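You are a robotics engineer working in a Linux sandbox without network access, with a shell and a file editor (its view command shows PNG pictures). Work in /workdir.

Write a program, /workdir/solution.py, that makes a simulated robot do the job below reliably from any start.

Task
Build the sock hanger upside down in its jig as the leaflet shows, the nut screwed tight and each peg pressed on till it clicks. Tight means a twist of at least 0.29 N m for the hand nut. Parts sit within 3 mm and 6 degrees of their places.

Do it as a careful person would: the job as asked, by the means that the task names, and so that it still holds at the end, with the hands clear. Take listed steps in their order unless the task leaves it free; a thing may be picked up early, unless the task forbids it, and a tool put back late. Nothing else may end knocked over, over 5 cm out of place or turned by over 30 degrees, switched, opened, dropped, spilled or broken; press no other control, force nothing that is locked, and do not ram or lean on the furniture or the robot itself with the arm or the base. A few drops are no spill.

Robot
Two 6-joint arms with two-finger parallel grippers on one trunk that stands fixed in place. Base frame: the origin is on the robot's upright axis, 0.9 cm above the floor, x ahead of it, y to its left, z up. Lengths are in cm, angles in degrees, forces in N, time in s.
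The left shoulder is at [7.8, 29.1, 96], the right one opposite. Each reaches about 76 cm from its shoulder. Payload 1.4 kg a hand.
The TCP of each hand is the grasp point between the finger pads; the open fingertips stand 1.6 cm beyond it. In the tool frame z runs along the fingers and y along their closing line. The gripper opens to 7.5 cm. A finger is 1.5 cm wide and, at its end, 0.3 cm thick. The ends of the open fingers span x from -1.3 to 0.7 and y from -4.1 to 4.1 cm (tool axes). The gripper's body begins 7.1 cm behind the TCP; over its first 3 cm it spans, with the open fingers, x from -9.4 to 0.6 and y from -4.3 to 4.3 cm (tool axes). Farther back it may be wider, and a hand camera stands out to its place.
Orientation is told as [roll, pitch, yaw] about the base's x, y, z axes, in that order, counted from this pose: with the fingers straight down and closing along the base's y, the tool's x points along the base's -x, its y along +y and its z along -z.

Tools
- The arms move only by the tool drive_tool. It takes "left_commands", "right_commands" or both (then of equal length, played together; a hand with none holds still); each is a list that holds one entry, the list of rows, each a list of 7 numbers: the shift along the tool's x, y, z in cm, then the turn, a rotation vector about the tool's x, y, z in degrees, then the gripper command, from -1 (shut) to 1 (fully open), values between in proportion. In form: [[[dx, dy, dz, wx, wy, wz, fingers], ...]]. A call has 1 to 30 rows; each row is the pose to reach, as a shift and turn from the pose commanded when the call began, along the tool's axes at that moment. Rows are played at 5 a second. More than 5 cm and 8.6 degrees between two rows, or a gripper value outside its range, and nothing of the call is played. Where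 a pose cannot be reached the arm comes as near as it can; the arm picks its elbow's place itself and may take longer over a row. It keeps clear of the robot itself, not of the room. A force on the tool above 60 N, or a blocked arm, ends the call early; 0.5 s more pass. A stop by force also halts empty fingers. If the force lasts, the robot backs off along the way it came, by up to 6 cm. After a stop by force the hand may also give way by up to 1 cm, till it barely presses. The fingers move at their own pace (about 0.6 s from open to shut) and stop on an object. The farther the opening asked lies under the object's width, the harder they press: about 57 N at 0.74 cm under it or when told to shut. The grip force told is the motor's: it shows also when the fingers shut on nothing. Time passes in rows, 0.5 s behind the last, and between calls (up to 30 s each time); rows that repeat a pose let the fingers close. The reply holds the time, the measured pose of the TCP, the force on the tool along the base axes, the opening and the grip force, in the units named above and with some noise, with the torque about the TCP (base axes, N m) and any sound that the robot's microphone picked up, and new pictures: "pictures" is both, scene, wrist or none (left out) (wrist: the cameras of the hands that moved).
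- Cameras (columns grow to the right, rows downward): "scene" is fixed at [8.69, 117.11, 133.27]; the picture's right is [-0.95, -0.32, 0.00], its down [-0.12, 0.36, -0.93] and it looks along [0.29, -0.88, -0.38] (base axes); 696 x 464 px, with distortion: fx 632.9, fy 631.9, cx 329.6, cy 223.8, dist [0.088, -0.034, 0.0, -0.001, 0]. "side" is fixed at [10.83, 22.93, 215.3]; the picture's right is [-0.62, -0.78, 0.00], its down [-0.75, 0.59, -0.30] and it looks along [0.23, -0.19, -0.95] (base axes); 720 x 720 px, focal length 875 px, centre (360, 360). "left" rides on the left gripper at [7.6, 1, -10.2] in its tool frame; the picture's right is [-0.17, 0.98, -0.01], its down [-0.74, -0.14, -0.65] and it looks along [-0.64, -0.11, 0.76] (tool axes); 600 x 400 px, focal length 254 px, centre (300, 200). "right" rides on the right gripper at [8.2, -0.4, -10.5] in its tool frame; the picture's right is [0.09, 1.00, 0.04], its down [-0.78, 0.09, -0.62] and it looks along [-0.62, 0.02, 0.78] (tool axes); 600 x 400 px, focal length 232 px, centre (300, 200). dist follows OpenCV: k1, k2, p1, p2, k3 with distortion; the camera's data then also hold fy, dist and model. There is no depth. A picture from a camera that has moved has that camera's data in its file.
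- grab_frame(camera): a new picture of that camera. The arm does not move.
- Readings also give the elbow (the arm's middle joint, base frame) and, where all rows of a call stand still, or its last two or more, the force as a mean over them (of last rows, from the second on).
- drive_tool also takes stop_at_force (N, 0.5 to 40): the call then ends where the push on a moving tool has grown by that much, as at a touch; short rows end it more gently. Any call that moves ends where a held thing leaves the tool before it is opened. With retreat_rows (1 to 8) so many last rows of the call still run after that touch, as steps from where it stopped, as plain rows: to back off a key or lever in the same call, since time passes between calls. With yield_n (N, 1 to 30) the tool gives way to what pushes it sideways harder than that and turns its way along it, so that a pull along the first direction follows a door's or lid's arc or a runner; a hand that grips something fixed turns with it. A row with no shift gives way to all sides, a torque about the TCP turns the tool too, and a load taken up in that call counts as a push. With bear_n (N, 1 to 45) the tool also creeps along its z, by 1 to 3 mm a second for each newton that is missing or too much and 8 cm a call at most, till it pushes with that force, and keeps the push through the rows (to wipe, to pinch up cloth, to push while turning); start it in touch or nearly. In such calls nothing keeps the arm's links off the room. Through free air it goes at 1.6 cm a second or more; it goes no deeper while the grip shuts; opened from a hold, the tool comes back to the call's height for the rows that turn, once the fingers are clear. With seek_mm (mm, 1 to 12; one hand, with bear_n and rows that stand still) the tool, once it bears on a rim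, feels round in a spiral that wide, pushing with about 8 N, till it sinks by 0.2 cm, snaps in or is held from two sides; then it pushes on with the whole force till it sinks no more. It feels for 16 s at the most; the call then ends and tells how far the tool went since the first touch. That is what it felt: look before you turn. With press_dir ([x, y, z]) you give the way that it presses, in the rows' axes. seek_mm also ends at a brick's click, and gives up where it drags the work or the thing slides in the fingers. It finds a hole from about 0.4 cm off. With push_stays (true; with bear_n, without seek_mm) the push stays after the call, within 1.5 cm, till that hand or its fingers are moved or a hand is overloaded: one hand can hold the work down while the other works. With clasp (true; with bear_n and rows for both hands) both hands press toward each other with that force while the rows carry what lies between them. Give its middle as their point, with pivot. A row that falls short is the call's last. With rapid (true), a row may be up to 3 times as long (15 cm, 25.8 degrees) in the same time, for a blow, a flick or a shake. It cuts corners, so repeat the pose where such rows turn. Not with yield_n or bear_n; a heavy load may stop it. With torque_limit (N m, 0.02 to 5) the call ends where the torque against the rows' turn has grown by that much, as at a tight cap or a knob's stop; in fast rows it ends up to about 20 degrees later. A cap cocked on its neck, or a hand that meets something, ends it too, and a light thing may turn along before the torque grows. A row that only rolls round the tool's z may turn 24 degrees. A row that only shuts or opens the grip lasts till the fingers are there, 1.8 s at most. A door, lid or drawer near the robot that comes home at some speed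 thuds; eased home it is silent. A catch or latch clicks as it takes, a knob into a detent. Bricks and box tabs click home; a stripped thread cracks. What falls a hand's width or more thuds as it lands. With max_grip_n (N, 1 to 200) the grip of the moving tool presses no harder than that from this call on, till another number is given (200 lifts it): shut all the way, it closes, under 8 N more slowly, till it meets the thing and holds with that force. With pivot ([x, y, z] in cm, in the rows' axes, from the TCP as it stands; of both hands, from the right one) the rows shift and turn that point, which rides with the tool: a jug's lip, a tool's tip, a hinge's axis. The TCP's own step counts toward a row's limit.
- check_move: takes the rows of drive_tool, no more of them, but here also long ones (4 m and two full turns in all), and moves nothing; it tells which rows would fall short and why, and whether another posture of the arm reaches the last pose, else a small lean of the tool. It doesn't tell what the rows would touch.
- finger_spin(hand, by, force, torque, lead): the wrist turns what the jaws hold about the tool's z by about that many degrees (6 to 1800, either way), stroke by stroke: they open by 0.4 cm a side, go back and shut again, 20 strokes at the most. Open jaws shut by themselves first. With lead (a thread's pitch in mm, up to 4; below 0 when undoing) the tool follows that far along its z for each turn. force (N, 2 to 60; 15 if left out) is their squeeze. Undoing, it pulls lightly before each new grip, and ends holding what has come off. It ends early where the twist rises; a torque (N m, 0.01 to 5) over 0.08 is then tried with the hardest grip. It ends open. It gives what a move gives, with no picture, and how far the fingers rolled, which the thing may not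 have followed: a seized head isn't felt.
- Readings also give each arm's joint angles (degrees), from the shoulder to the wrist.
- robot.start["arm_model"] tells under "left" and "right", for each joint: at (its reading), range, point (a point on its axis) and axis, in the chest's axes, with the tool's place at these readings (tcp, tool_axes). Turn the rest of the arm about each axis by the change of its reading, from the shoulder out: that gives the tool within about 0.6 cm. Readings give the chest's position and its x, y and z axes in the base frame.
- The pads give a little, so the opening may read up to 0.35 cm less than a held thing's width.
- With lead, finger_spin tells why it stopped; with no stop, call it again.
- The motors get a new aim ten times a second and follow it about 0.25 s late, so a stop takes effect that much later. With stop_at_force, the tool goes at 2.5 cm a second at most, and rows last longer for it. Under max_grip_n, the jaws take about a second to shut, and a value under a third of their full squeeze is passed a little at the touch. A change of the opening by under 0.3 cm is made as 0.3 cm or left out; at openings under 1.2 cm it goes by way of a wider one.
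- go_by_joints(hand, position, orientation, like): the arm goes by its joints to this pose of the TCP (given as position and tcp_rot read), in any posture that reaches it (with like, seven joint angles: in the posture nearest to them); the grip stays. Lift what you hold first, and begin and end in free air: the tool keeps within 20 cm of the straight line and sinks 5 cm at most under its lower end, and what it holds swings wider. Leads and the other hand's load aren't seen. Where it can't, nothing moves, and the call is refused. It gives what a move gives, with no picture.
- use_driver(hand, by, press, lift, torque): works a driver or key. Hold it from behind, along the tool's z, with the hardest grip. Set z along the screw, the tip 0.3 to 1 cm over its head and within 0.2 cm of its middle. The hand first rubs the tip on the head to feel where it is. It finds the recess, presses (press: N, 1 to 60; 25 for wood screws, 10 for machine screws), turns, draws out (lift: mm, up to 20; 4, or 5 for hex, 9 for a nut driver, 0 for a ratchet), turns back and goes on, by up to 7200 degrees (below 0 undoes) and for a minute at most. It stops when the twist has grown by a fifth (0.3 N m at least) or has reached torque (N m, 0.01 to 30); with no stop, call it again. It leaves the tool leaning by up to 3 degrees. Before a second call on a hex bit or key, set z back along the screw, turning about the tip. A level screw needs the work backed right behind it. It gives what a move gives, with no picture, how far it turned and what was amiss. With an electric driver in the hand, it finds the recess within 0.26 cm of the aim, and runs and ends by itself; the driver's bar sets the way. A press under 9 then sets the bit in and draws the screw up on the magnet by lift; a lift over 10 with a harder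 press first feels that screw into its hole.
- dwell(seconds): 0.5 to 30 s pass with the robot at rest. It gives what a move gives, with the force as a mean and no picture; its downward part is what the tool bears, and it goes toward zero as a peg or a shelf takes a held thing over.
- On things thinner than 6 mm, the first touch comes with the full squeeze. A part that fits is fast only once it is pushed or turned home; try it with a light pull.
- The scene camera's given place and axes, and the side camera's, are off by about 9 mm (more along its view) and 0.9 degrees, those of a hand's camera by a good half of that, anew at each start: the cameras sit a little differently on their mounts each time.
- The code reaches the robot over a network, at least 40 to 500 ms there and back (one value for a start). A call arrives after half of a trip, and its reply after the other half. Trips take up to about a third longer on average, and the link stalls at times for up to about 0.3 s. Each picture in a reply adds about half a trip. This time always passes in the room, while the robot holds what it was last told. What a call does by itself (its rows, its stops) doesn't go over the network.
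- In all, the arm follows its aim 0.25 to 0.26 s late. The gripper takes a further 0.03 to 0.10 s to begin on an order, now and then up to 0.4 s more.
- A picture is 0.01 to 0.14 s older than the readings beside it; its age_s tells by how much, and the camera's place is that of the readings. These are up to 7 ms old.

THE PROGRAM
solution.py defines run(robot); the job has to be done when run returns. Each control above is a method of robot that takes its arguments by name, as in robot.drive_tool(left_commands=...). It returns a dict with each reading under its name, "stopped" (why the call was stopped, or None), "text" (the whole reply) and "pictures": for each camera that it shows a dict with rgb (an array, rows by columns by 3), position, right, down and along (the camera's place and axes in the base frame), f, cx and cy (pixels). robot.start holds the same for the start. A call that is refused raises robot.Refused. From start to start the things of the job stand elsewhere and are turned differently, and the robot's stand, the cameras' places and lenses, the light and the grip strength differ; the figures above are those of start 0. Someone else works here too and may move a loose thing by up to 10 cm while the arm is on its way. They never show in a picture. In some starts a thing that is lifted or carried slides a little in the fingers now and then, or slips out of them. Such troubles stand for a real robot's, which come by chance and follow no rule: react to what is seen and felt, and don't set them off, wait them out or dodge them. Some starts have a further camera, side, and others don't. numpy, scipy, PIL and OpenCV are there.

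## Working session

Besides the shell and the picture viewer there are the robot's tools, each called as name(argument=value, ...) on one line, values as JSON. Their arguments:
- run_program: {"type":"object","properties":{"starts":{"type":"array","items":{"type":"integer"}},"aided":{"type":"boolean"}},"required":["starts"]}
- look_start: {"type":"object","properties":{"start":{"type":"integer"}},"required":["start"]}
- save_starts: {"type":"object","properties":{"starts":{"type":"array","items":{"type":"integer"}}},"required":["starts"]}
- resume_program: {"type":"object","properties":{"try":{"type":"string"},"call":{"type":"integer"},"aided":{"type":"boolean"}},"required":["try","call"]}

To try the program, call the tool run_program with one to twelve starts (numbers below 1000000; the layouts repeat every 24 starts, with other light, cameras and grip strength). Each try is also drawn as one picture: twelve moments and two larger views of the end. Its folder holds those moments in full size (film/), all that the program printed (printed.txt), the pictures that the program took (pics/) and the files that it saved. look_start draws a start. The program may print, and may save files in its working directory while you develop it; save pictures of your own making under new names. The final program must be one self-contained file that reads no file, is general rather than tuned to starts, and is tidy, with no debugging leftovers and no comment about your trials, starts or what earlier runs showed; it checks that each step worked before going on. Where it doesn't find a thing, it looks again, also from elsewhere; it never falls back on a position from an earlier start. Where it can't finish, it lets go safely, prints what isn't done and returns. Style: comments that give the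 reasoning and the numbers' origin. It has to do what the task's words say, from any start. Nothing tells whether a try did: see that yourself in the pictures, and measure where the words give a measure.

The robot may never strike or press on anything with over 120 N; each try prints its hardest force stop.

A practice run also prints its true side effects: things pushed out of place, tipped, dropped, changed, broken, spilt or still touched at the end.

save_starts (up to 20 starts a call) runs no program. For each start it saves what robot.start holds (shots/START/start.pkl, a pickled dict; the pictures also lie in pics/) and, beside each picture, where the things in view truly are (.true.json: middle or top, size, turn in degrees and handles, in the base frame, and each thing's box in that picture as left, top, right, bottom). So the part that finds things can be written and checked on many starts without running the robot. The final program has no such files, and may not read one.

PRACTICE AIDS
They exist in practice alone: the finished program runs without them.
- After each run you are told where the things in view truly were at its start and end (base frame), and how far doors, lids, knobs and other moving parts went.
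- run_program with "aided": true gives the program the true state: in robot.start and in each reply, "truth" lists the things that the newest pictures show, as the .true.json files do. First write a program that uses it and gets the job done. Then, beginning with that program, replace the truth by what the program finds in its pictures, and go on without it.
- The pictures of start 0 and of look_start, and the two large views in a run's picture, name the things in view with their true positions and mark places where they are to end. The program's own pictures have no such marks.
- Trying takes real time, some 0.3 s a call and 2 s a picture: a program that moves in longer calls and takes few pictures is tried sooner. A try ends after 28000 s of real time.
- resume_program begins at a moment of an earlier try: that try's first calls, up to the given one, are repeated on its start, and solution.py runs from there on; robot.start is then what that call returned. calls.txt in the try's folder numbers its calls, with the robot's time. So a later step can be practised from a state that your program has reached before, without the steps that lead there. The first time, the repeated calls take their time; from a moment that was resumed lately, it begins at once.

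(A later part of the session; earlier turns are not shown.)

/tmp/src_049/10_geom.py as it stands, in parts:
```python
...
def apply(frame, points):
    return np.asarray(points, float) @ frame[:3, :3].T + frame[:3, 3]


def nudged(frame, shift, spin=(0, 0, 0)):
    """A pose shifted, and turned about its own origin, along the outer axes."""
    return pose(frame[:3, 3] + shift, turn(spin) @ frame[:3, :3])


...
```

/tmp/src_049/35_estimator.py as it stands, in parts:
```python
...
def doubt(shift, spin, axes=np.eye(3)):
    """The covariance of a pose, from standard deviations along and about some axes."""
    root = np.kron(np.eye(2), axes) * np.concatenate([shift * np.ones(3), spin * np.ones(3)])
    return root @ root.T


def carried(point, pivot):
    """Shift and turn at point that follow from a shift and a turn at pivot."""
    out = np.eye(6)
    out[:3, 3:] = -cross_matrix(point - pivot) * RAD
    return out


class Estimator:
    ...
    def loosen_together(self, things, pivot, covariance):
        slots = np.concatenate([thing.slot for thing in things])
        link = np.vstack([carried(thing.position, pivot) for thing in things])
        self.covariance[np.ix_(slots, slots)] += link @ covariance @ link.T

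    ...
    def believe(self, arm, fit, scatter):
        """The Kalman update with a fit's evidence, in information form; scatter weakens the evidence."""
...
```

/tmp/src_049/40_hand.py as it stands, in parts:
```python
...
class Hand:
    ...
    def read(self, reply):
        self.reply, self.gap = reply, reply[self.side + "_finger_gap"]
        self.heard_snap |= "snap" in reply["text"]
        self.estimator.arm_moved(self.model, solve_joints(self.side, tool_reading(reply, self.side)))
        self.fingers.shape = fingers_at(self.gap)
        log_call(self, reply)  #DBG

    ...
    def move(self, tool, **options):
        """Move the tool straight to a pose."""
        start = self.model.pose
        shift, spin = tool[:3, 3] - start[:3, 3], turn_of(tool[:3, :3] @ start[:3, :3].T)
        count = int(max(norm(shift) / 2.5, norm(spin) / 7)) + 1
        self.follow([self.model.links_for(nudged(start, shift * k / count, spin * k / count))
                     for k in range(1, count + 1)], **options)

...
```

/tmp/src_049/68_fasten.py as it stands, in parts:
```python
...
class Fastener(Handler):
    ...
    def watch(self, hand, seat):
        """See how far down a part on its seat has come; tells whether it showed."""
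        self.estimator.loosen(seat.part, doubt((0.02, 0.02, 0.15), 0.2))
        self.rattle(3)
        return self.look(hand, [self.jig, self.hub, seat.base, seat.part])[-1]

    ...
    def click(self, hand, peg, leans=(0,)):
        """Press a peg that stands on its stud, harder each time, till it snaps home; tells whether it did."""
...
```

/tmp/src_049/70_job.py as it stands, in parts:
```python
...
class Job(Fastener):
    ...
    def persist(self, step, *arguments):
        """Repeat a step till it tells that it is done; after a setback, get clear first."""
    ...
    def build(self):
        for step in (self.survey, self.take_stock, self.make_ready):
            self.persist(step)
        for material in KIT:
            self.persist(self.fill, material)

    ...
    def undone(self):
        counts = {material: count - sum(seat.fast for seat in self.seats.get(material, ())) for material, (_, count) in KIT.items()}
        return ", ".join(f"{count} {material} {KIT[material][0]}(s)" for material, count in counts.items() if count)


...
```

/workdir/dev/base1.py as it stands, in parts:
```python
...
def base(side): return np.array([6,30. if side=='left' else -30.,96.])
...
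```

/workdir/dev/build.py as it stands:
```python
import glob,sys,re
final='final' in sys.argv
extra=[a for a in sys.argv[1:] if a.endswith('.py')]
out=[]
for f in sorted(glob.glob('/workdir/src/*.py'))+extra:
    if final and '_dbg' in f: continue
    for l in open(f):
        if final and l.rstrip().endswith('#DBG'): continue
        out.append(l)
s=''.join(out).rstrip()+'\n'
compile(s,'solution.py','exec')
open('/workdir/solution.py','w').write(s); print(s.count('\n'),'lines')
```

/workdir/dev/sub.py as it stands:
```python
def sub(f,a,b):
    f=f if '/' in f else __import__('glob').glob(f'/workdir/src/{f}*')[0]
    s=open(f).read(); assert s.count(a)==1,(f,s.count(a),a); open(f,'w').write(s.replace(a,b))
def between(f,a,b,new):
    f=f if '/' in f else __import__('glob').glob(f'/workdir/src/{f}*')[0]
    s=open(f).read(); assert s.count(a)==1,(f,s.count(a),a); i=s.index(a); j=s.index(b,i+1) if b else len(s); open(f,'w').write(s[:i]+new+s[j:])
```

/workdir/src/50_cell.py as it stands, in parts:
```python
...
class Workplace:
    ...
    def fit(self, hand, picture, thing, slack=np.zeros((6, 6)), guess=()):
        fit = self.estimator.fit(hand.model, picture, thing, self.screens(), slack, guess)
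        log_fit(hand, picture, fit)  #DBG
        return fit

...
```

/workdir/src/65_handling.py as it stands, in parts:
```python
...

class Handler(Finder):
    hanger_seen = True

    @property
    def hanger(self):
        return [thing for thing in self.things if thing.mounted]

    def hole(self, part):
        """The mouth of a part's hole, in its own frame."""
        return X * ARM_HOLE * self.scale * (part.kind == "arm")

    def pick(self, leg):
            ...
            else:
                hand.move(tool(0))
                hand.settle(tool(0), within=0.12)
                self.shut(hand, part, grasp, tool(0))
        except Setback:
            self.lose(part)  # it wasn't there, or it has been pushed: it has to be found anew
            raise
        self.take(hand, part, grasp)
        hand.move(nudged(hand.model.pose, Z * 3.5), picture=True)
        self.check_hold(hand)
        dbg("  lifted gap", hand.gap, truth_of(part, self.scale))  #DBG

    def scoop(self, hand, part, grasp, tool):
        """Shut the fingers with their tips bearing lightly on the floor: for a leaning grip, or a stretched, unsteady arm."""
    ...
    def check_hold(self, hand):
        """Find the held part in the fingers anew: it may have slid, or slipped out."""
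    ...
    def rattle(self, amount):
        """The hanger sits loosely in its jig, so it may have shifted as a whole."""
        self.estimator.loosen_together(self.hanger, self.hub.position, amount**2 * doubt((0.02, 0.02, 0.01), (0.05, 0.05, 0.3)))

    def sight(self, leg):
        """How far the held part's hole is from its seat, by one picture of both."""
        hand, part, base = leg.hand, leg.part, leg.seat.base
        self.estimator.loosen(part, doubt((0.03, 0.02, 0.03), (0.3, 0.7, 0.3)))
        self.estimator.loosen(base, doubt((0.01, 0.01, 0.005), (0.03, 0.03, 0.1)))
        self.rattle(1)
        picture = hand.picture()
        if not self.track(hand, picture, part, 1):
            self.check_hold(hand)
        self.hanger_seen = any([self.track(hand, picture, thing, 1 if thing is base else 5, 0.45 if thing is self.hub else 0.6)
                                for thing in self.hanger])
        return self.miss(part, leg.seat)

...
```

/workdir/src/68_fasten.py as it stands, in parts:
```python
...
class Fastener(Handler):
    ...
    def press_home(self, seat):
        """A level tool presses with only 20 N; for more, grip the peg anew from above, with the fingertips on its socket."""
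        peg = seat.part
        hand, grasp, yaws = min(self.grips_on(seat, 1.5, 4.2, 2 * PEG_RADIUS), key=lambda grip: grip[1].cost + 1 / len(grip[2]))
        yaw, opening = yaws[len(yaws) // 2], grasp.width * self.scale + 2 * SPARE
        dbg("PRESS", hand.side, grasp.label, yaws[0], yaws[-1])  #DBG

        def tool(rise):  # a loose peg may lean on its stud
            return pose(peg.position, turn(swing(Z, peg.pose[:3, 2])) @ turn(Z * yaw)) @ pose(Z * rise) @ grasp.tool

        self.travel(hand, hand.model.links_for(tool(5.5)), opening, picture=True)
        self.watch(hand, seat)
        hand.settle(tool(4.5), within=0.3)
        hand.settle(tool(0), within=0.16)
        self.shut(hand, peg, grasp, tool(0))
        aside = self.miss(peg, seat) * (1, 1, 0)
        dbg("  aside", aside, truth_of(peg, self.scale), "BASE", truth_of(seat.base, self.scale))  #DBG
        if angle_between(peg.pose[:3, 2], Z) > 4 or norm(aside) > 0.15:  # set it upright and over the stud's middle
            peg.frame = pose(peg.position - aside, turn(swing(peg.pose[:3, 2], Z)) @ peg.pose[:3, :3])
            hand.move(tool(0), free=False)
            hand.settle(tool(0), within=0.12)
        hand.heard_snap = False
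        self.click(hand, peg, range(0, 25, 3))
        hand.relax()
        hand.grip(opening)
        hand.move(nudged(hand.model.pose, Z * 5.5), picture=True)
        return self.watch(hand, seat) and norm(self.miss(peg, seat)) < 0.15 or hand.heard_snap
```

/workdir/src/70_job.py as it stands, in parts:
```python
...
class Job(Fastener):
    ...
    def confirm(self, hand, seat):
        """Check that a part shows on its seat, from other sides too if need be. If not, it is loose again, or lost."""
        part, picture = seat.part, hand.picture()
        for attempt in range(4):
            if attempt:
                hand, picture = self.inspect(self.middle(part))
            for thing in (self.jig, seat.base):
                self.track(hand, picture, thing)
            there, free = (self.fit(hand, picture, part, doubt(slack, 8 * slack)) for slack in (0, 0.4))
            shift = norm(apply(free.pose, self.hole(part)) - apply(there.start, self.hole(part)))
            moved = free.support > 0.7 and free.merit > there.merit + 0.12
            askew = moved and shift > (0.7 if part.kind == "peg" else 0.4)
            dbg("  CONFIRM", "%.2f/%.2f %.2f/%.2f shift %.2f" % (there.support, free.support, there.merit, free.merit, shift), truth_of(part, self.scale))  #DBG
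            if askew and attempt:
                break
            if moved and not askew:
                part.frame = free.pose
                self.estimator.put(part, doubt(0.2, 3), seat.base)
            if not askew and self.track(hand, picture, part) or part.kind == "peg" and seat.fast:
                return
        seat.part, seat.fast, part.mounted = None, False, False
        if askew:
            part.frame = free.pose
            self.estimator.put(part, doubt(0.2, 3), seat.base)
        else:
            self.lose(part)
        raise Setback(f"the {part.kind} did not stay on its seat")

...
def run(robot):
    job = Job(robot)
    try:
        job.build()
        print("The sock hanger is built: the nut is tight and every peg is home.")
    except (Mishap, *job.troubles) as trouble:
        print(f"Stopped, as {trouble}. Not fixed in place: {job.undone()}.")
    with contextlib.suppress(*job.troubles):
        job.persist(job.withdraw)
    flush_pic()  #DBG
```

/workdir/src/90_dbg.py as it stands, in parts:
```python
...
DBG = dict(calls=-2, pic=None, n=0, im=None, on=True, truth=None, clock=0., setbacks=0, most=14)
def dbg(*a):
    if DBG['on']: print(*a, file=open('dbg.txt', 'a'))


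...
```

```bash
cd /workdir && cat src/35_estimator.py; sed -n '/^class Fit/,$p' src/30_vision.py
```

```text
# ---------------------------------------------------------------------------
# The estimator: one Kalman filter over the errors of both arms and their
# cameras, the kit's size, and the pose of every thing. Each picture improves
# all of them, so the arms calibrate themselves while they work.
# ---------------------------------------------------------------------------

class ArmModel:
    """Where an arm's tool and camera truly are, given its motors' readings."""

    MOUNT, CAMERA, JOINTS, STRAY = slice(0, 6), slice(6, 12), slice(12, 34), slice(28, 34)
    # Standard deviations, after the robot's description and a calibration of its arms.
    DEVIATIONS = np.array([0.4, 0.4, 0.4, 0.6, 0.6, 0.3,  # the mount's shift and tilt
                           0.5, 0.5, 0.5, 0.45, 0.45, 0.45,  # the camera's shift and turn on its bracket
                           0.7, 0.7, 0.7, 2.8, 2.8, 2.8,  # the joints' zeros
                           0.3, 0.3, 0.4, 0.3,  # the sag of shoulder, elbow and two wrist joints
                           0.07, 0.04, 0.04, 0.07, 0.07, 0.07,  # the gears' play, apart from its usual size
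                           0.11, 0.07, 0.07, 0.14, 0.15, 0.13])  # what strays anew with each move
    USUAL_PLAY = np.array([0.15, 0.03, 0.03, 0.06, 0.12, 0.08])

    def __init__(self, side, camera_on_tool, slot):
        self.side, self.bracket, self.slot = side, camera_on_tool, slot
        self.errors = np.concatenate([np.zeros(22), self.USUAL_PLAY, np.zeros(6)])
        self.joints = np.zeros(6)
        self.lag = np.zeros(6)  # at which end of its play each gear stands, -1 to 1
        self.refresh()

    @staticmethod
    def terms(joints, lag, stray=np.ones(6)):
        """How the joints' errors add to their angles. Links sag by how far they stand out from the upright."""
        _, shoulder, elbow, pitch, swivel, _ = joints * RAD
        hand = shoulder + elbow + pitch
        sag = np.diag([0, math.sin(shoulder), math.cos(shoulder + elbow), math.tanh(2.5 * math.cos(hand)),
                       math.tanh(3 * math.sin(hand) * math.sin(swivel)), 0])
        return np.hstack([np.eye(6), sag[:, 1:5], -np.diag(lag), np.diag(stray)])

    def refresh(self):
        shift, spin = self.errors[self.MOUNT].reshape(2, 3)
        self.mount = nudged(pose(MOUNT[self.side]), shift, spin) @ pose(-MOUNT[self.side])
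        self.links = self.joints + self.terms(self.joints, self.lag) @ self.errors[self.JOINTS]
        self.pose = self.mount @ chain(self.side, self.links)[0]
        self.camera_on_tool = nudged(self.bracket, *self.errors[self.CAMERA].reshape(2, 3))
        self.camera = self.pose @ self.camera_on_tool

    def links_for(self, tools):
        """The true joint angles that put the tool at a pose."""
        return solve_joints(self.side, inverse(self.mount) @ tools)

    def joints_for(self, links):
        """The motor angles that take the joints from where they are to these true angles."""
        step = links - self.links
        lag = np.where(np.abs(step) > 0.05, np.sign(step), self.lag)
        return links - self.terms(links, lag, np.exp(-np.abs(step) / 3)) @ self.errors[self.JOINTS]


def doubt(shift, spin, axes=np.eye(3)):
    """The covariance of a pose, from standard deviations along and about some axes."""
    root = np.kron(np.eye(2), axes) * np.concatenate([shift * np.ones(3), spin * np.ones(3)])
    return root @ root.T


def carried(point, pivot):
    """Shift and turn at point that follow from a shift and a turn at pivot."""
    out = np.eye(6)
    out[:3, 3:] = -cross_matrix(point - pivot) * RAD
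    return out


class Estimator:
    def __init__(self):
        self.scale = 1.0
        self.covariance = np.array([[0.04**2]])  # sizes differ "by some percent"
        self.arms, self.things, self.spare_slots = [], [], []

    def grow(self, deviations):
        first = len(self.covariance)
        self.covariance = np.pad(self.covariance, (0, len(deviations)))
        slot = np.arange(first, first + len(deviations))
        self.covariance[slot, slot] = np.square(deviations)
        return slot

    def add_arm(self, side, camera_on_tool):
        self.arms.append(ArmModel(side, camera_on_tool, self.grow(ArmModel.DEVIATIONS)))
        return self.arms[-1]

    def arm_moved(self, arm, joints):
        """New readings: the stray errors are forgotten by how far the joints went or turned back."""
        step = joints - arm.joints
        lag = np.clip(arm.lag + step / 0.17, -1, 1)
        kept = np.exp(-np.abs(step) / 3 - np.abs(lag - arm.lag) / 4 - np.abs(step).max() / 20)
        slot = arm.slot[arm.STRAY]
        self.covariance[slot, :] *= kept[:, None]
        self.covariance[:, slot] *= kept
        self.covariance[slot, slot] += (1 - kept**2) * arm.DEVIATIONS[arm.STRAY]**2
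        arm.errors[arm.STRAY] *= kept
        # No model is exact, so a little of all else is forgotten too.
        self.covariance[arm.slot, arm.slot] += (1 - kept.min()) * (0.01 * arm.DEVIATIONS)**2
        self.covariance[0, 0] += (1 - kept.min()) * 0.0003**2
        arm.joints, arm.lag = joints, lag
        arm.refresh()

    def put(self, thing, covariance, on=None):
        """Enter a thing anew, with this doubt of its pose on top of the doubt of what it rests on."""
        if thing not in self.things:
            thing.slot = self.spare_slots.pop() if self.spare_slots else self.grow(np.zeros(6))
            self.things.append(thing)
        self.covariance[thing.slot, :] = self.covariance[:, thing.slot] = 0
        if on is not None:
            link = np.zeros((6, len(self.covariance)))
            link[:, on.slot] = carried(thing.position, on.position)
            link[:3, 0] = (thing.position - on.position) / self.scale * (1 if thing.mounted else Z)
            shared = link @ self.covariance
            self.covariance[thing.slot, :], self.covariance[:, thing.slot] = shared, shared.T
            self.covariance[np.ix_(thing.slot, thing.slot)] = shared @ link.T
        self.loosen(thing, covariance)

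    def loosen(self, thing, covariance):
        self.covariance[np.ix_(thing.slot, thing.slot)] += covariance

    def loosen_together(self, things, pivot, covariance):
        slots = np.concatenate([thing.slot for thing in things])
        link = np.vstack([carried(thing.position, pivot) for thing in things])
        self.covariance[np.ix_(slots, slots)] += link @ covariance @ link.T

    def forget(self, thing):
        self.things.remove(thing)
        self.spare_slots.append(thing.slot)
        thing.slot = None

    def link(self, arm, thing):
        """How the errors of the state show as a thing's shift, turn and size before an arm's camera."""
        out = np.zeros((7, len(self.covariance)))
        at, tool = thing.position, np.kron(np.eye(2), arm.pose[:3, :3])
        out[6, 0] = thing.scales
        out[:6, arm.slot[arm.CAMERA]] = -carried(at, arm.camera[:3, 3]) @ tool
        if thing.slot is not None:
            out[:6, thing.slot] = np.eye(6) if thing.holder is None else np.kron(np.eye(2), thing.holder.pose[:3, :3])
        for model, sign in ((arm, -1), (thing.holder, 1)):
            if model is not None:
                by_joint = jacobian(model.side, model.joints, at) @ model.terms(model.joints, model.lag)
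                out[:6, model.slot[model.MOUNT]] += sign * carried(at, MOUNT[model.side])
                out[:6, model.slot[model.JOINTS]] += sign * by_joint
        return out

    def fit(self, arm, picture, thing, others, slack=np.zeros((6, 6)), guess=()):
        """Fit a thing without believing the result yet; slack widens the search, guess shifts its start."""
        picture.pose = arm.camera
        link = self.link(arm, thing)
        prior = link @ self.covariance @ link.T + np.pad(slack, (0, 1))
        eye, sizes = picture.pose[:3, 3], {True: self.scale, False: 1.0}
        middle = apply(thing.pose, thing.shape.middle * sizes[thing.scales]) - eye
        near = []
        for other in others:
            offset = apply(other.pose, other.shape.middle * sizes[other.scales]) - eye
            foot = middle * np.clip(offset @ middle / (middle @ middle), 0, 1)
            if other is not thing and norm(offset - foot) < 1.1 * (other.shape.radius + thing.shape.radius) + 1:
                near.append(other)
        return Fit(picture, thing, self.scale, prior, near, thing.tints.get(arm.side), guess)

    def believe(self, arm, fit, scatter):
        """The Kalman update with a fit's evidence, in information form; scatter weakens the evidence."""
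        thing, link = fit.thing, self.link(arm, fit.thing)
        shared = self.covariance @ link.T
        gain = shared @ np.linalg.inv(scatter * np.eye(7) + fit.information @ link @ shared)
        change = gain @ fit.pull
        self.covariance -= gain @ fit.information @ shared.T
        self.covariance = (self.covariance + self.covariance.T) / 2
        self.scale += change[0]
        for model in self.arms:
            model.errors += change[model.slot]
            model.refresh()
        for other in self.things:
            other.frame = nudged(other.frame, change[other.slot[:3]], change[other.slot[3:]])
        fit.picture.pose = arm.camera
        if thing.material in COLOURS and len(fit.inside) > 10:
            hue, saturation, _ = hsv(fit.picture.sample(fit.inside[None]))
            usual = COLOURS[thing.material][0]
            seen = np.array([usual + np.median(angle_gap(hue, usual)), np.median(saturation)])
            thing.tints[arm.side] = 0.7 * thing.tints.get(arm.side, seen) + 0.3 * seen


class Fit:
    """A thing's model pulled onto the edges in a picture.

    The unknowns are seven: shift, turn and change of size, with the covariance prior. The result is
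    their best value (change), the picture's own evidence on them (information, pull), and the share
    of the expected outline that was really found (support). Merit also counts the inner edges, and how closely;
    cross merit does so for the edges that run across a long part.
    """

    STEP = 0.5  # pixels between the samples across an edge

    def __init__(self, picture, thing, scale, prior, others, tint, guess):
        self.picture, self.thing, self.tint = picture, thing, tint
        self.start, self.size = thing.pose, scale if thing.scales else 1.0
        self.others = [(other, inverse(other.pose), scale if other.scales else 1.0) for other in others]
        self.stiffness = np.linalg.inv(prior + 1e-9 * np.eye(7))
        self.change = np.append(guess, np.zeros(7 - len(guess)))
        self.support = self.merit = self.cross_merit = self.outline = self.surprise = self.shown = 0.0
        if not self.choose_edges(False):
            return
        slopes = self.edge_geometry()[2]
        doubt = np.sqrt(np.median(((slopes @ prior) * slopes).sum(1)))
        if doubt > 1.2:
            self.slide(min(3 * doubt + 1, 30))
        for reach in (6, 4, 3, 2, 1.5) if doubt > 1.2 else (3.5, 2, 1.5):
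            if not self.choose_edges(reach <= 2):
                self.support = self.merit = self.cross_merit = 0.0
                return
            self.settle(reach)
        self.surprise = math.sqrt(self.change @ self.stiffness @ self.change)

    @property
    def pose(self):
        return nudged(self.start, self.change[:3], self.change[3:6])

    def choose_edges(self, with_folds):
        """Pick the edge samples that the camera sees; tells whether there are enough of them."""
        shape, frame, size, picture = self.thing.shape, self.pose, self.size + self.change[6], self.picture
        camera = picture.pose[:3, 3]
        eye = apply(inverse(frame), camera) / size
        sight = unit(eye - shape.points)
        facing_a, facing_b = (shape.face_a * sight).sum(1), (shape.face_b * sight).sum(1)
        outer = (facing_a > 0) != (facing_b > 0)
        inner = (np.minimum(facing_a, facing_b) > 0.2) & (shape.is_sharp | shape.is_rim) & with_folds
        chosen = np.flatnonzero(outer | inner)
        whole = shape.lengths[outer].sum()
        chosen = chosen[picture.contains(apply(frame, shape.points[chosen] * size))]
        points, outer = shape.points[chosen], outer[chosen]
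        across = np.cross(shape.tangents[chosen], sight[chosen])
        pixel = norm(eye - points) / picture.focal[0]
        spans = shape.lengths[chosen] * norm(across) / pixel
        across = unit(across)
        across *= np.where(((shape.face_a + shape.face_b)[chosen] * across).sum(1) < 0, -1, 1)[:, None]
        beside = across * 1.5 * pixel[:, None]
        seen = ~shape.hides(eye, points + 0.2 * beside * outer[:, None])
        # An outline with more of the same thing behind it is only a fold, without a change of colour.
        border = outer & ~shape.hides(eye, eye + 3 * (points + beside - eye))
        whole -= shape.lengths[chosen][outer & ~(seen & border)].sum()
        seen &= border | with_folds
        probes = apply(frame, np.vstack([points + beside, points - beside]) * size)
        probes += 0.25 * unit(camera - probes)  # what the thing rests on doesn't hide it
        beyond = (probes - camera) * np.append(border, 0 * border)[:, None]  # an outline doesn't show in front of a twin
        for other, into, other_size in self.others:
            twin = other.shape is shape and other.material == self.thing.material
            covered = other.shape.hides(apply(into, camera) / other_size, apply(into, probes + twin * beyond) / other_size)
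            seen &= ~covered.reshape(2, -1).any(0)
        self.points, self.across, self.border = points[seen], across[seen], border[seen]
        self.tangents, self.spans = shape.tangents[chosen][seen], np.minimum(spans[seen], 12)
        self.outline = self.spans[self.border].sum()
        self.shown = shape.lengths[chosen][seen & border].sum() / max(whole, 1e-6)
        return self.border.sum() >= 8 and self.outline > 15

    def edge_geometry(self):
        """The samples' pixels, outward normals, and motion along those per unit of each unknown."""
        picture, frame = self.picture, self.pose
        levers = self.points @ frame[:3, :3].T * (self.size + self.change[6])
        world = frame[:3, 3] + levers
        pixels, depth = picture.project(world)
        along = picture.project(world + 0.01 * self.tangents @ frame[:3, :3].T)[0] - pixels
        outward = picture.project(world + 0.01 * self.across @ frame[:3, :3].T)[0] - pixels
        normals = unit(along[:, ::-1] * (1, -1))
        normals *= np.where((normals * outward).sum(1) < 0, -1, 1)[:, None]
        local = np.column_stack([normals * picture.focal, -(normals * (pixels - picture.centre)).sum(1)])
        by_shift = local / depth[:, None] @ picture.pose[:3, :3].T
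        by_size = (by_shift * levers).sum(1) / self.size
        return pixels, normals, np.column_stack([by_shift, np.cross(levers, by_shift) * RAD, by_size])

    def edge_scores(self, pixels, normals, reach):
        """Along each normal: offsets, the contrast there, and how much it looks like this thing's edge."""
        pad = 4
        count = int(reach / self.STEP) + pad
        offsets = np.arange(-count, count + 1) * self.STEP
        lines = pixels[:, None] + offsets[:, None] * normals[:, None]
        aside = normals[:, None, ::-1] * (0.8, -0.8)
        colours = sum(self.picture.sample(lines + k * aside) for k in (-1, 0, 1)) / 3
        contrast = norm(colours[:, pad + 1:1 - pad] - colours[:, pad - 1:-1 - pad])
        like = likeness(colours, self.thing.material, self.tint)
        inside, outside = like[:, :-2 * pad], like[:, 2 * pad:]
        fitting = np.where(self.border[:, None], ramp(inside - outside, 0.05, 0.5), np.maximum(inside, outside))
        return offsets[pad:-pad], contrast, fitting * contrast / (contrast + 12)

    def slide(self, reach):
        """Try every shift in the picture's plane: the way out of a poor first guess."""
        pixels, normals, slopes = self.edge_geometry()
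        offsets, _, scores = self.edge_scores(pixels, normals, reach + 1)
        scores = ndimage.gaussian_filter1d(ndimage.maximum_filter1d(scores, 3, 1), 1.5, 1)
        grid = np.arange(-int(reach), int(reach) + 1)
        shifts = np.array(list(itertools.product(grid, grid)))
        shifts = shifts[norm(shifts) <= reach]
        columns = np.round((shifts @ normals.T - offsets[0]) / self.STEP).astype(int)
        totals = scores[np.arange(len(normals)), columns] @ self.spans * (1 - 0.2 * (norm(shifts) / reach)**2)
        wanted = normals @ shifts[totals.argmax()]
        self.change += np.linalg.solve(slopes.T @ slopes / len(slopes) + self.stiffness, slopes.T @ wanted / len(slopes))

    def settle(self, reach):
        """Find the best edge within reach of each sample and move the model there, ignoring strays."""
        pixels, normals, slopes = self.edge_geometry()
        offsets, contrast, scores = self.edge_scores(pixels, normals, reach + 1.5)
        rows = np.arange(len(pixels))[:, None]
        peaks = contrast >= ndimage.maximum_filter1d(contrast, 3, 1)
        scores = scores * peaks * (np.abs(offsets) <= reach) * (1 - 0.4 * (offsets / reach)**2)
        best = np.clip(scores.argmax(1), 3, len(offsets) - 4)[:, None]
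        window = best + np.arange(-3, 4)
        mass = np.maximum(contrast[rows, window] - 0.6 * contrast[rows, best], 1e-6)
        misses = (mass * offsets[window]).sum(1) / mass.sum(1)
        found = ramp(scores[rows, best][:, 0], 0.08, 0.35)
        # Neighbouring samples err alike, so an edge counts once in 5 pixels, at 0.45 pixels of scatter.
        weights = found * self.spans / 5 / 0.45**2 * np.where(self.border, 1.0, 0.5)
        weights *= min(1, 600 / self.spans.sum())
        # Three further unknowns take up what no pose explains: blur that fattens the outline, and a shift.
        design = np.column_stack([slopes, self.border, normals])
        wanted = misses + slopes @ self.change
        fattening = 0.25 if self.thing.holder is None or self.thing.slot is None else 1.0  # a held part errs alike each time
        loose = np.diag([0.0] * 7 + [1 / fattening**2, 1 / 0.12**2, 1 / 0.12**2])
        held = loose + np.pad(self.stiffness, (0, 3))
        left = misses
        for width in (reach, 0.6 * reach, 0.4 * reach):
            trust = weights / (1 + (left / width)**2)**2
            normal, right = design.T @ (design * trust[:, None]), design.T @ (trust * wanted)
            solution = np.linalg.solve(normal + held, right)
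            left = wanted - design @ solution
        self.change = solution[:7]
        share = normal[:7, 7:] @ np.linalg.inv((normal + loose)[7:, 7:])
        self.information, self.pull = normal[:7, :7] - share @ normal[7:, :7], right[:7] - share @ right[7:]
        hits = (found > 0.4) & (np.abs(left) < 1.0)
        # A long part fits along its sides anywhere, so the direction with the least outline has its own say.
        spans = self.spans * self.border
        crossing = (normals @ np.linalg.eigh(normals.T @ (normals * spans[:, None]))[1][:, 0])**2
        self.support = min(spans @ hits / self.outline, (spans @ (crossing * hits) + 1) / (spans @ crossing + 2) + 0.35)
        closeness = self.spans * found * np.exp(-(left / 0.8)**2)
        self.merit, self.cross_merit = closeness.sum() / self.spans.sum(), closeness @ crossing / (self.spans @ crossing + 1)
        self.inside = (pixels - 2.5 * normals)[self.border & hits]
        self.dbg = (pixels, normals, misses, left, found, trust, hits)  #DBG
        self.dbg2 = (wanted, design)  #DBG
```

```bash
cd /workdir && diff -rq src /tmp/src_049; grep -n "catch_up" src/*; cat src/90_dbg.py | head -110
```

```text
Files src/25_kit.py and /tmp/src_049/25_kit.py differ
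Files src/50_cell.py and /tmp/src_049/50_cell.py differ
Files src/62_rake.py and /tmp/src_049/62_rake.py differ
Files src/65_handling.py and /tmp/src_049/65_handling.py differ
Files src/90_dbg.py and /tmp/src_049/90_dbg.py differ
def draw_fit(im, fit, k, org=(0, 0)):
    if not hasattr(fit, 'dbg'): return
    pixels, normals, misses, left, found, trust, hits = fit.dbg
    if len(pixels) != len(fit.border): return
    for p, n, m, l, h, b in zip(pixels, normals, misses, left, hits, fit.border):
        q = (p + n * (m - l) + .5 - org) * k - .5
        cv2.circle(im, (int(q[0] * 8), int(q[1] * 8)), 6 if k < 2.5 else 9, ((0, 255, 0) if b else (255, 255, 0)) if h else ((0, 0, 255) if b else (255, 0, 255)), -1, cv2.LINE_AA, 3)


def crop_fit(fit, size=400, more=()):
    pic = fit.picture
    px = fit.dbg[0] if hasattr(fit, 'dbg') else pic.project(fit.thing.position[None])[0]
    c = (px.min(0) + px.max(0)) / 2; r = max((px.max(0) - px.min(0)).max() / 2 + 8, 25)
    k = size / (2 * r); org = c - r + .5
    M = np.array([[k, 0, (.5 - org[0]) * k - .5], [0, k, (.5 - org[1]) * k - .5]])
    im = cv2.warpAffine(np.clip(pic.rgb[..., ::-1], 0, 255).astype(np.uint8), M, (size, size), flags=cv2.INTER_CUBIC)
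    for f in (fit, *more): draw_fit(im, f, k, org)
    return im




import os, pickle, time, sys
np.set_printoptions(precision=2, suppress=True, linewidth=250, legacy="1.25")
DBG = dict(calls=-2, pic=None, n=0, im=None, on=True, truth=None, clock=0., setbacks=0, most=14)


def dbg(*a):
    if DBG['on']: print(*a, file=open('dbg.txt', 'a'))


def log_call(hand, r):
    DBG['calls'] += 1; DBG['truth'] = r.get('truth'); DBG['clock'] = r['clock']
    ex = [l for l in r['text'].split('\n') if l.strip() and not l.startswith(('left_', 'right_', 'chest', 'clock', 'left joints allow', 'right joints allow', 'pictures', 'picture'))]
    f = sys._getframe(2); names = []
    while f and len(names) < 4: names.append(f.f_code.co_name); f = f.f_back
    if hasattr(hand, 'aim'):
        dbg('   .', 't%.1f' % r['clock'], hand.side[0], '<'.join(n for n in names if n not in ('play', 'follow')), hand.model.pose[:3, 3], 'lag', (hand.aim - hand.model.joints).round(1), 'F', r[hand.side + '_force'], 'gap', hand.gap, r['stopped'] or '', ex or '')


def flush_pic():
    if DBG['im'] is not None:
        os.makedirs('v', exist_ok=True); cv2.imwrite('v/%03d.jpg' % DBG['n'], DBG['im'], [cv2.IMWRITE_JPEG_QUALITY, 88])


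def log_fit(hand, picture, fit):
    if not DBG['on']: return
    if DBG['pic'] is not picture:
        flush_pic(); DBG['pic'] = picture; DBG['n'] += 1
        DBG['im'] = cv2.resize(np.clip(picture.rgb[..., ::-1], 0, 255).astype(np.uint8), None, fx=2, fy=2, interpolation=cv2.INTER_CUBIC)
    if fit is not None and fit.outline > 15:
        draw_fit(DBG['im'], fit, 2)
        dbg('      v%d' % DBG['n'], fit.thing.kind, fit.thing.material, 'sup %.2f out %.0f shown %.2f sur %.1f' % (fit.support, fit.outline, fit.shown, fit.surprise), fit.change)


NAMES = dict(arm='hanger arm', disc='clamp disc', nut='hand nut', peg='swivel peg', hub='hanger hub', board='pin board')
MIDS = dict(arm=1.02, disc=0.41, nut=1.27, peg=2.68, hub=-1.63, board=0.8)


def truth_of(thing, scale, frame=None):
    if not DBG['truth'] or thing.kind not in NAMES: return ''
    frame = thing.pose if frame is None else frame
    c = apply(frame, Z * MIDS[thing.kind] * scale)
    L = [t for t in DBG['truth'] if t['name'] == NAMES[thing.kind]]
    if not L: return ''
    t = min(L, key=lambda t: norm(t['centre'] - c))
    return 'TRUE-est %s tilt %s/%.0f yaw %s/%.0f foot %s' % (t['centre'] - c, t['tilt'], angle_between(frame[:3, 2], Z), t['yaw'], heading(frame[:3, 0]), t['foot_top_z'])


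def log_lead(hand, went, step):
    if DBG['on']: print(hand.side, *np.concatenate([hand.model.joints, hand.aim - hand.model.joints, went, step]).round(2), file=open('lead.txt', 'a'))


def checkpoint(W, name, *more):
    rb = W.hands[0].robot
    if not DBG['on']: return
    for h in W.hands: h.robot = None
    tr, W.troubles = W.troubles, None
    import types
    m = sys.modules.setdefault(Thing.__module__, types.ModuleType(Thing.__module__))
    for k, v in globals().items():
        if isinstance(v, type) and v.__module__ == Thing.__module__: setattr(m, k, v)
    pickle.dump((W, *more), open(name + '.pkl', 'wb')); dbg("SAVED", name, "clock", DBG["clock"])
    for h in W.hands: h.robot = rb
    W.troubles = tr


def restore(robot, path):
    import types
    m = sys.modules.setdefault(Thing.__module__, types.ModuleType(Thing.__module__))
    for k, v in globals().items():
        if isinstance(v, type) and v.__module__ == Thing.__module__: setattr(m, k, v)
    W, *more = pickle.load(open(path, 'rb'))
    for h in W.hands: h.robot = robot; h.__dict__.setdefault('heard_snap', False)
    if not W.seats: W.mark_ground()
    W.shelf.shape = SHELF
    W.troubles = (Setback, robot.Refused) if robot else (Setback,); W.planner = Raker(W); W.__dict__.setdefault('ready', set()); W.__dict__.setdefault('strokes_left', 50)
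    for m, seats in W.seats.items():
        for s in seats: s.__dict__.setdefault('fast', bool(s.part) and m in ('teal', 'orange')); s.__dict__.setdefault('tried', False)
    return (W, *more)
```

```bash
cd /workdir && cat > /tmp/e1.py <<'EOF'
exec(open('/workdir/dev/sub.py').read())
sub('70','''            if moved and not askew:
''','''            if moved and not askew and part.kind == "peg":  # short of its click, it may lean on its stud
''')
sub('65','''    def sight(self, leg):
''','''    def catch_up(self, hand, picture, arm):
        """Find the hanger anew by one of its arms, after it has turned in its jig, which leaves it 5 degrees either way."""
        link = carried(arm.position, self.hub.position)
        slack = link @ (10**2 * self.RATTLE) @ link.T
        best = max((self.fit(hand, picture, arm, slack, link[:, 5] * yaw) for yaw in range(-8, 9, 2)), key=lambda fit: fit.merit)
        dbg("  CATCH UP", "%.2f %.0f" % (best.support, best.outline), best.change)  #DBG
        if best.support > 0.8 and best.outline > 100:
            self.rattle(10)
            self.estimator.believe(hand.model, best, 3)

    def sight(self, leg):
''')
sub('65','''            self.check_hold(hand)
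        self.hanger_seen = any(''','''            self.check_hold(hand)
        if base.kind == "arm" and self.fit(hand, picture, base).support < 0.6:
            self.catch_up(hand, picture, base)
        self.hanger_seen = any(''')
sub('65','''amount**2 * doubt((0.02, 0.02, 0.01), (0.05, 0.05, 0.3)))''','''amount**2 * self.RATTLE)''')
sub('65','''class Handler(Finder):
''','''class Handler(Finder):
    RATTLE = doubt((0.02, 0.02, 0.01), (0.05, 0.05, 0.3))  # how far a light touch shifts and turns the hanger
''')
sub('68','''                hand.move(nudged(hand.model.pose, Z * 3.5), picture=True)
                self.watch(hand, seat)
''','''                for arm in (part for part in self.hanger if part.kind == "arm"):  # the disc drags them round, up to the ribs
                    self.estimator.loosen_together([arm], apply(arm.pose, self.hole(arm)), doubt(0.03, (0.2, 0.2, 1)))
                hand.move(nudged(hand.model.pose, Z * 3.5), picture=True)
                self.watch(hand, seat)
''')
sub('68','''        self.click(hand, peg, range(0, 25, 3))
''','''        seat.fast = self.click(hand, peg, range(0, 25, 3))
''')
sub('70','''    job = Job(robot)
    try:
        job.build()
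        print("The sock hanger is built: the nut is tight and every peg is home.")
    except (Mishap, *job.troubles) as trouble:
        print(f"Stopped, as {trouble}. Not fixed in place: {job.undone()}.")
    with contextlib.suppress(*job.troubles):
        job.persist(job.withdraw)
''','''    job = Job(robot)
    try:
        job.build()
        print("The sock hanger is built: the nut is tight and every peg is home.")
    except Exception as trouble:  # whatever it is, the hands still have to let go and get clear
        print(f"Stopped ({trouble}). Not fixed in place: {job.undone()}.")
        import traceback; traceback.print_exc(file=sys.stdout)  #DBG
    try:
        job.persist(job.withdraw)
    except Exception as trouble:
        print(f"The hands are not parked ({trouble}).")
        import traceback; traceback.print_exc(file=sys.stdout)  #DBG
''')
EOF
python /tmp/e1.py && python dev/build.py && sed -n 1,60p src/55_find.py | head -5; grep -n "def survey" -A45 src/55_find.py
```

```text
2868 lines
# ---------------------------------------------------------------------------
# Finding things. Colours, seen from above, say roughly where a thing may lie;
# only a fit of its edges makes it count as found.
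# ---------------------------------------------------------------------------

346:    def survey(self):
347-        """Calibrate the cameras, sweep them over the table from above the leaflet's height, and find everything."""
348-        views = []
349-        for hand in self.hands:
350-            self.calibrate(hand)
351-            hand.follow([hand.park], opening=hand.OPEN, picture=True)
352-            views.append((hand, hand.picture()))
353-        for hand in self.hands:
354-            for outward, *others in ((45, 8, -8, 82), (0, 15, -22, 77), (-45, 15, -22, 77), (-55, 0, 3, 84), (-10, 0, 3, 84)):
355-                hand.follow([np.array([outward * np.sign(hand.park[0]), *others, 0, 0])], picture=True)
356-                views.append((hand, hand.picture()))
357-            hand.follow([hand.park])
358-        try:
359-            self.find_fixtures(views)
360-            for view in views:
361-                self.recall(*view)
362-                self.scan(*view)
363-        finally:
364-            for hand in self.hands:
365-                hand.read(hand.reply)
366-        self.mark_ground()
367-        return True
368-
369-    def take_stock(self):
370-        for material, (_, count) in KIT.items():
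371-            self.gather(material, count)
372-        self.mark_ground()
373-        dbg('STOCK', round(self.scale, 3), [(p.material, round(p.trust, 1), round(p.bias, 2)) for p in self.loose()]); checkpoint(self, 'stock')  #DBG
374-        return True
375-
376-    def mark_ground(self):
377-        """The table reaches as far as things stand on it, and presumably a little farther sideways; lay_down feels for it."""
378-        corners = [apply(thing.pose, thing.shape.corners[0] * self.scale) for thing in self.things if thing.trust >= 1]
379-        self.ground = feet = np.vstack([points[points[:, 2] < self.table + 3, :2] for points in corners])
380-        for thing, side in itertools.product(self.things, (70, -70)):
381-            if thing.kind == "leaflet" and thing.trust >= 1:  # it faces the table's front edge
382-                self.ground = np.vstack([self.ground, feet + 12 * turn(Z * (heading(thing.pose[:3, 0]) + side))[:2, 0]])
383-
```

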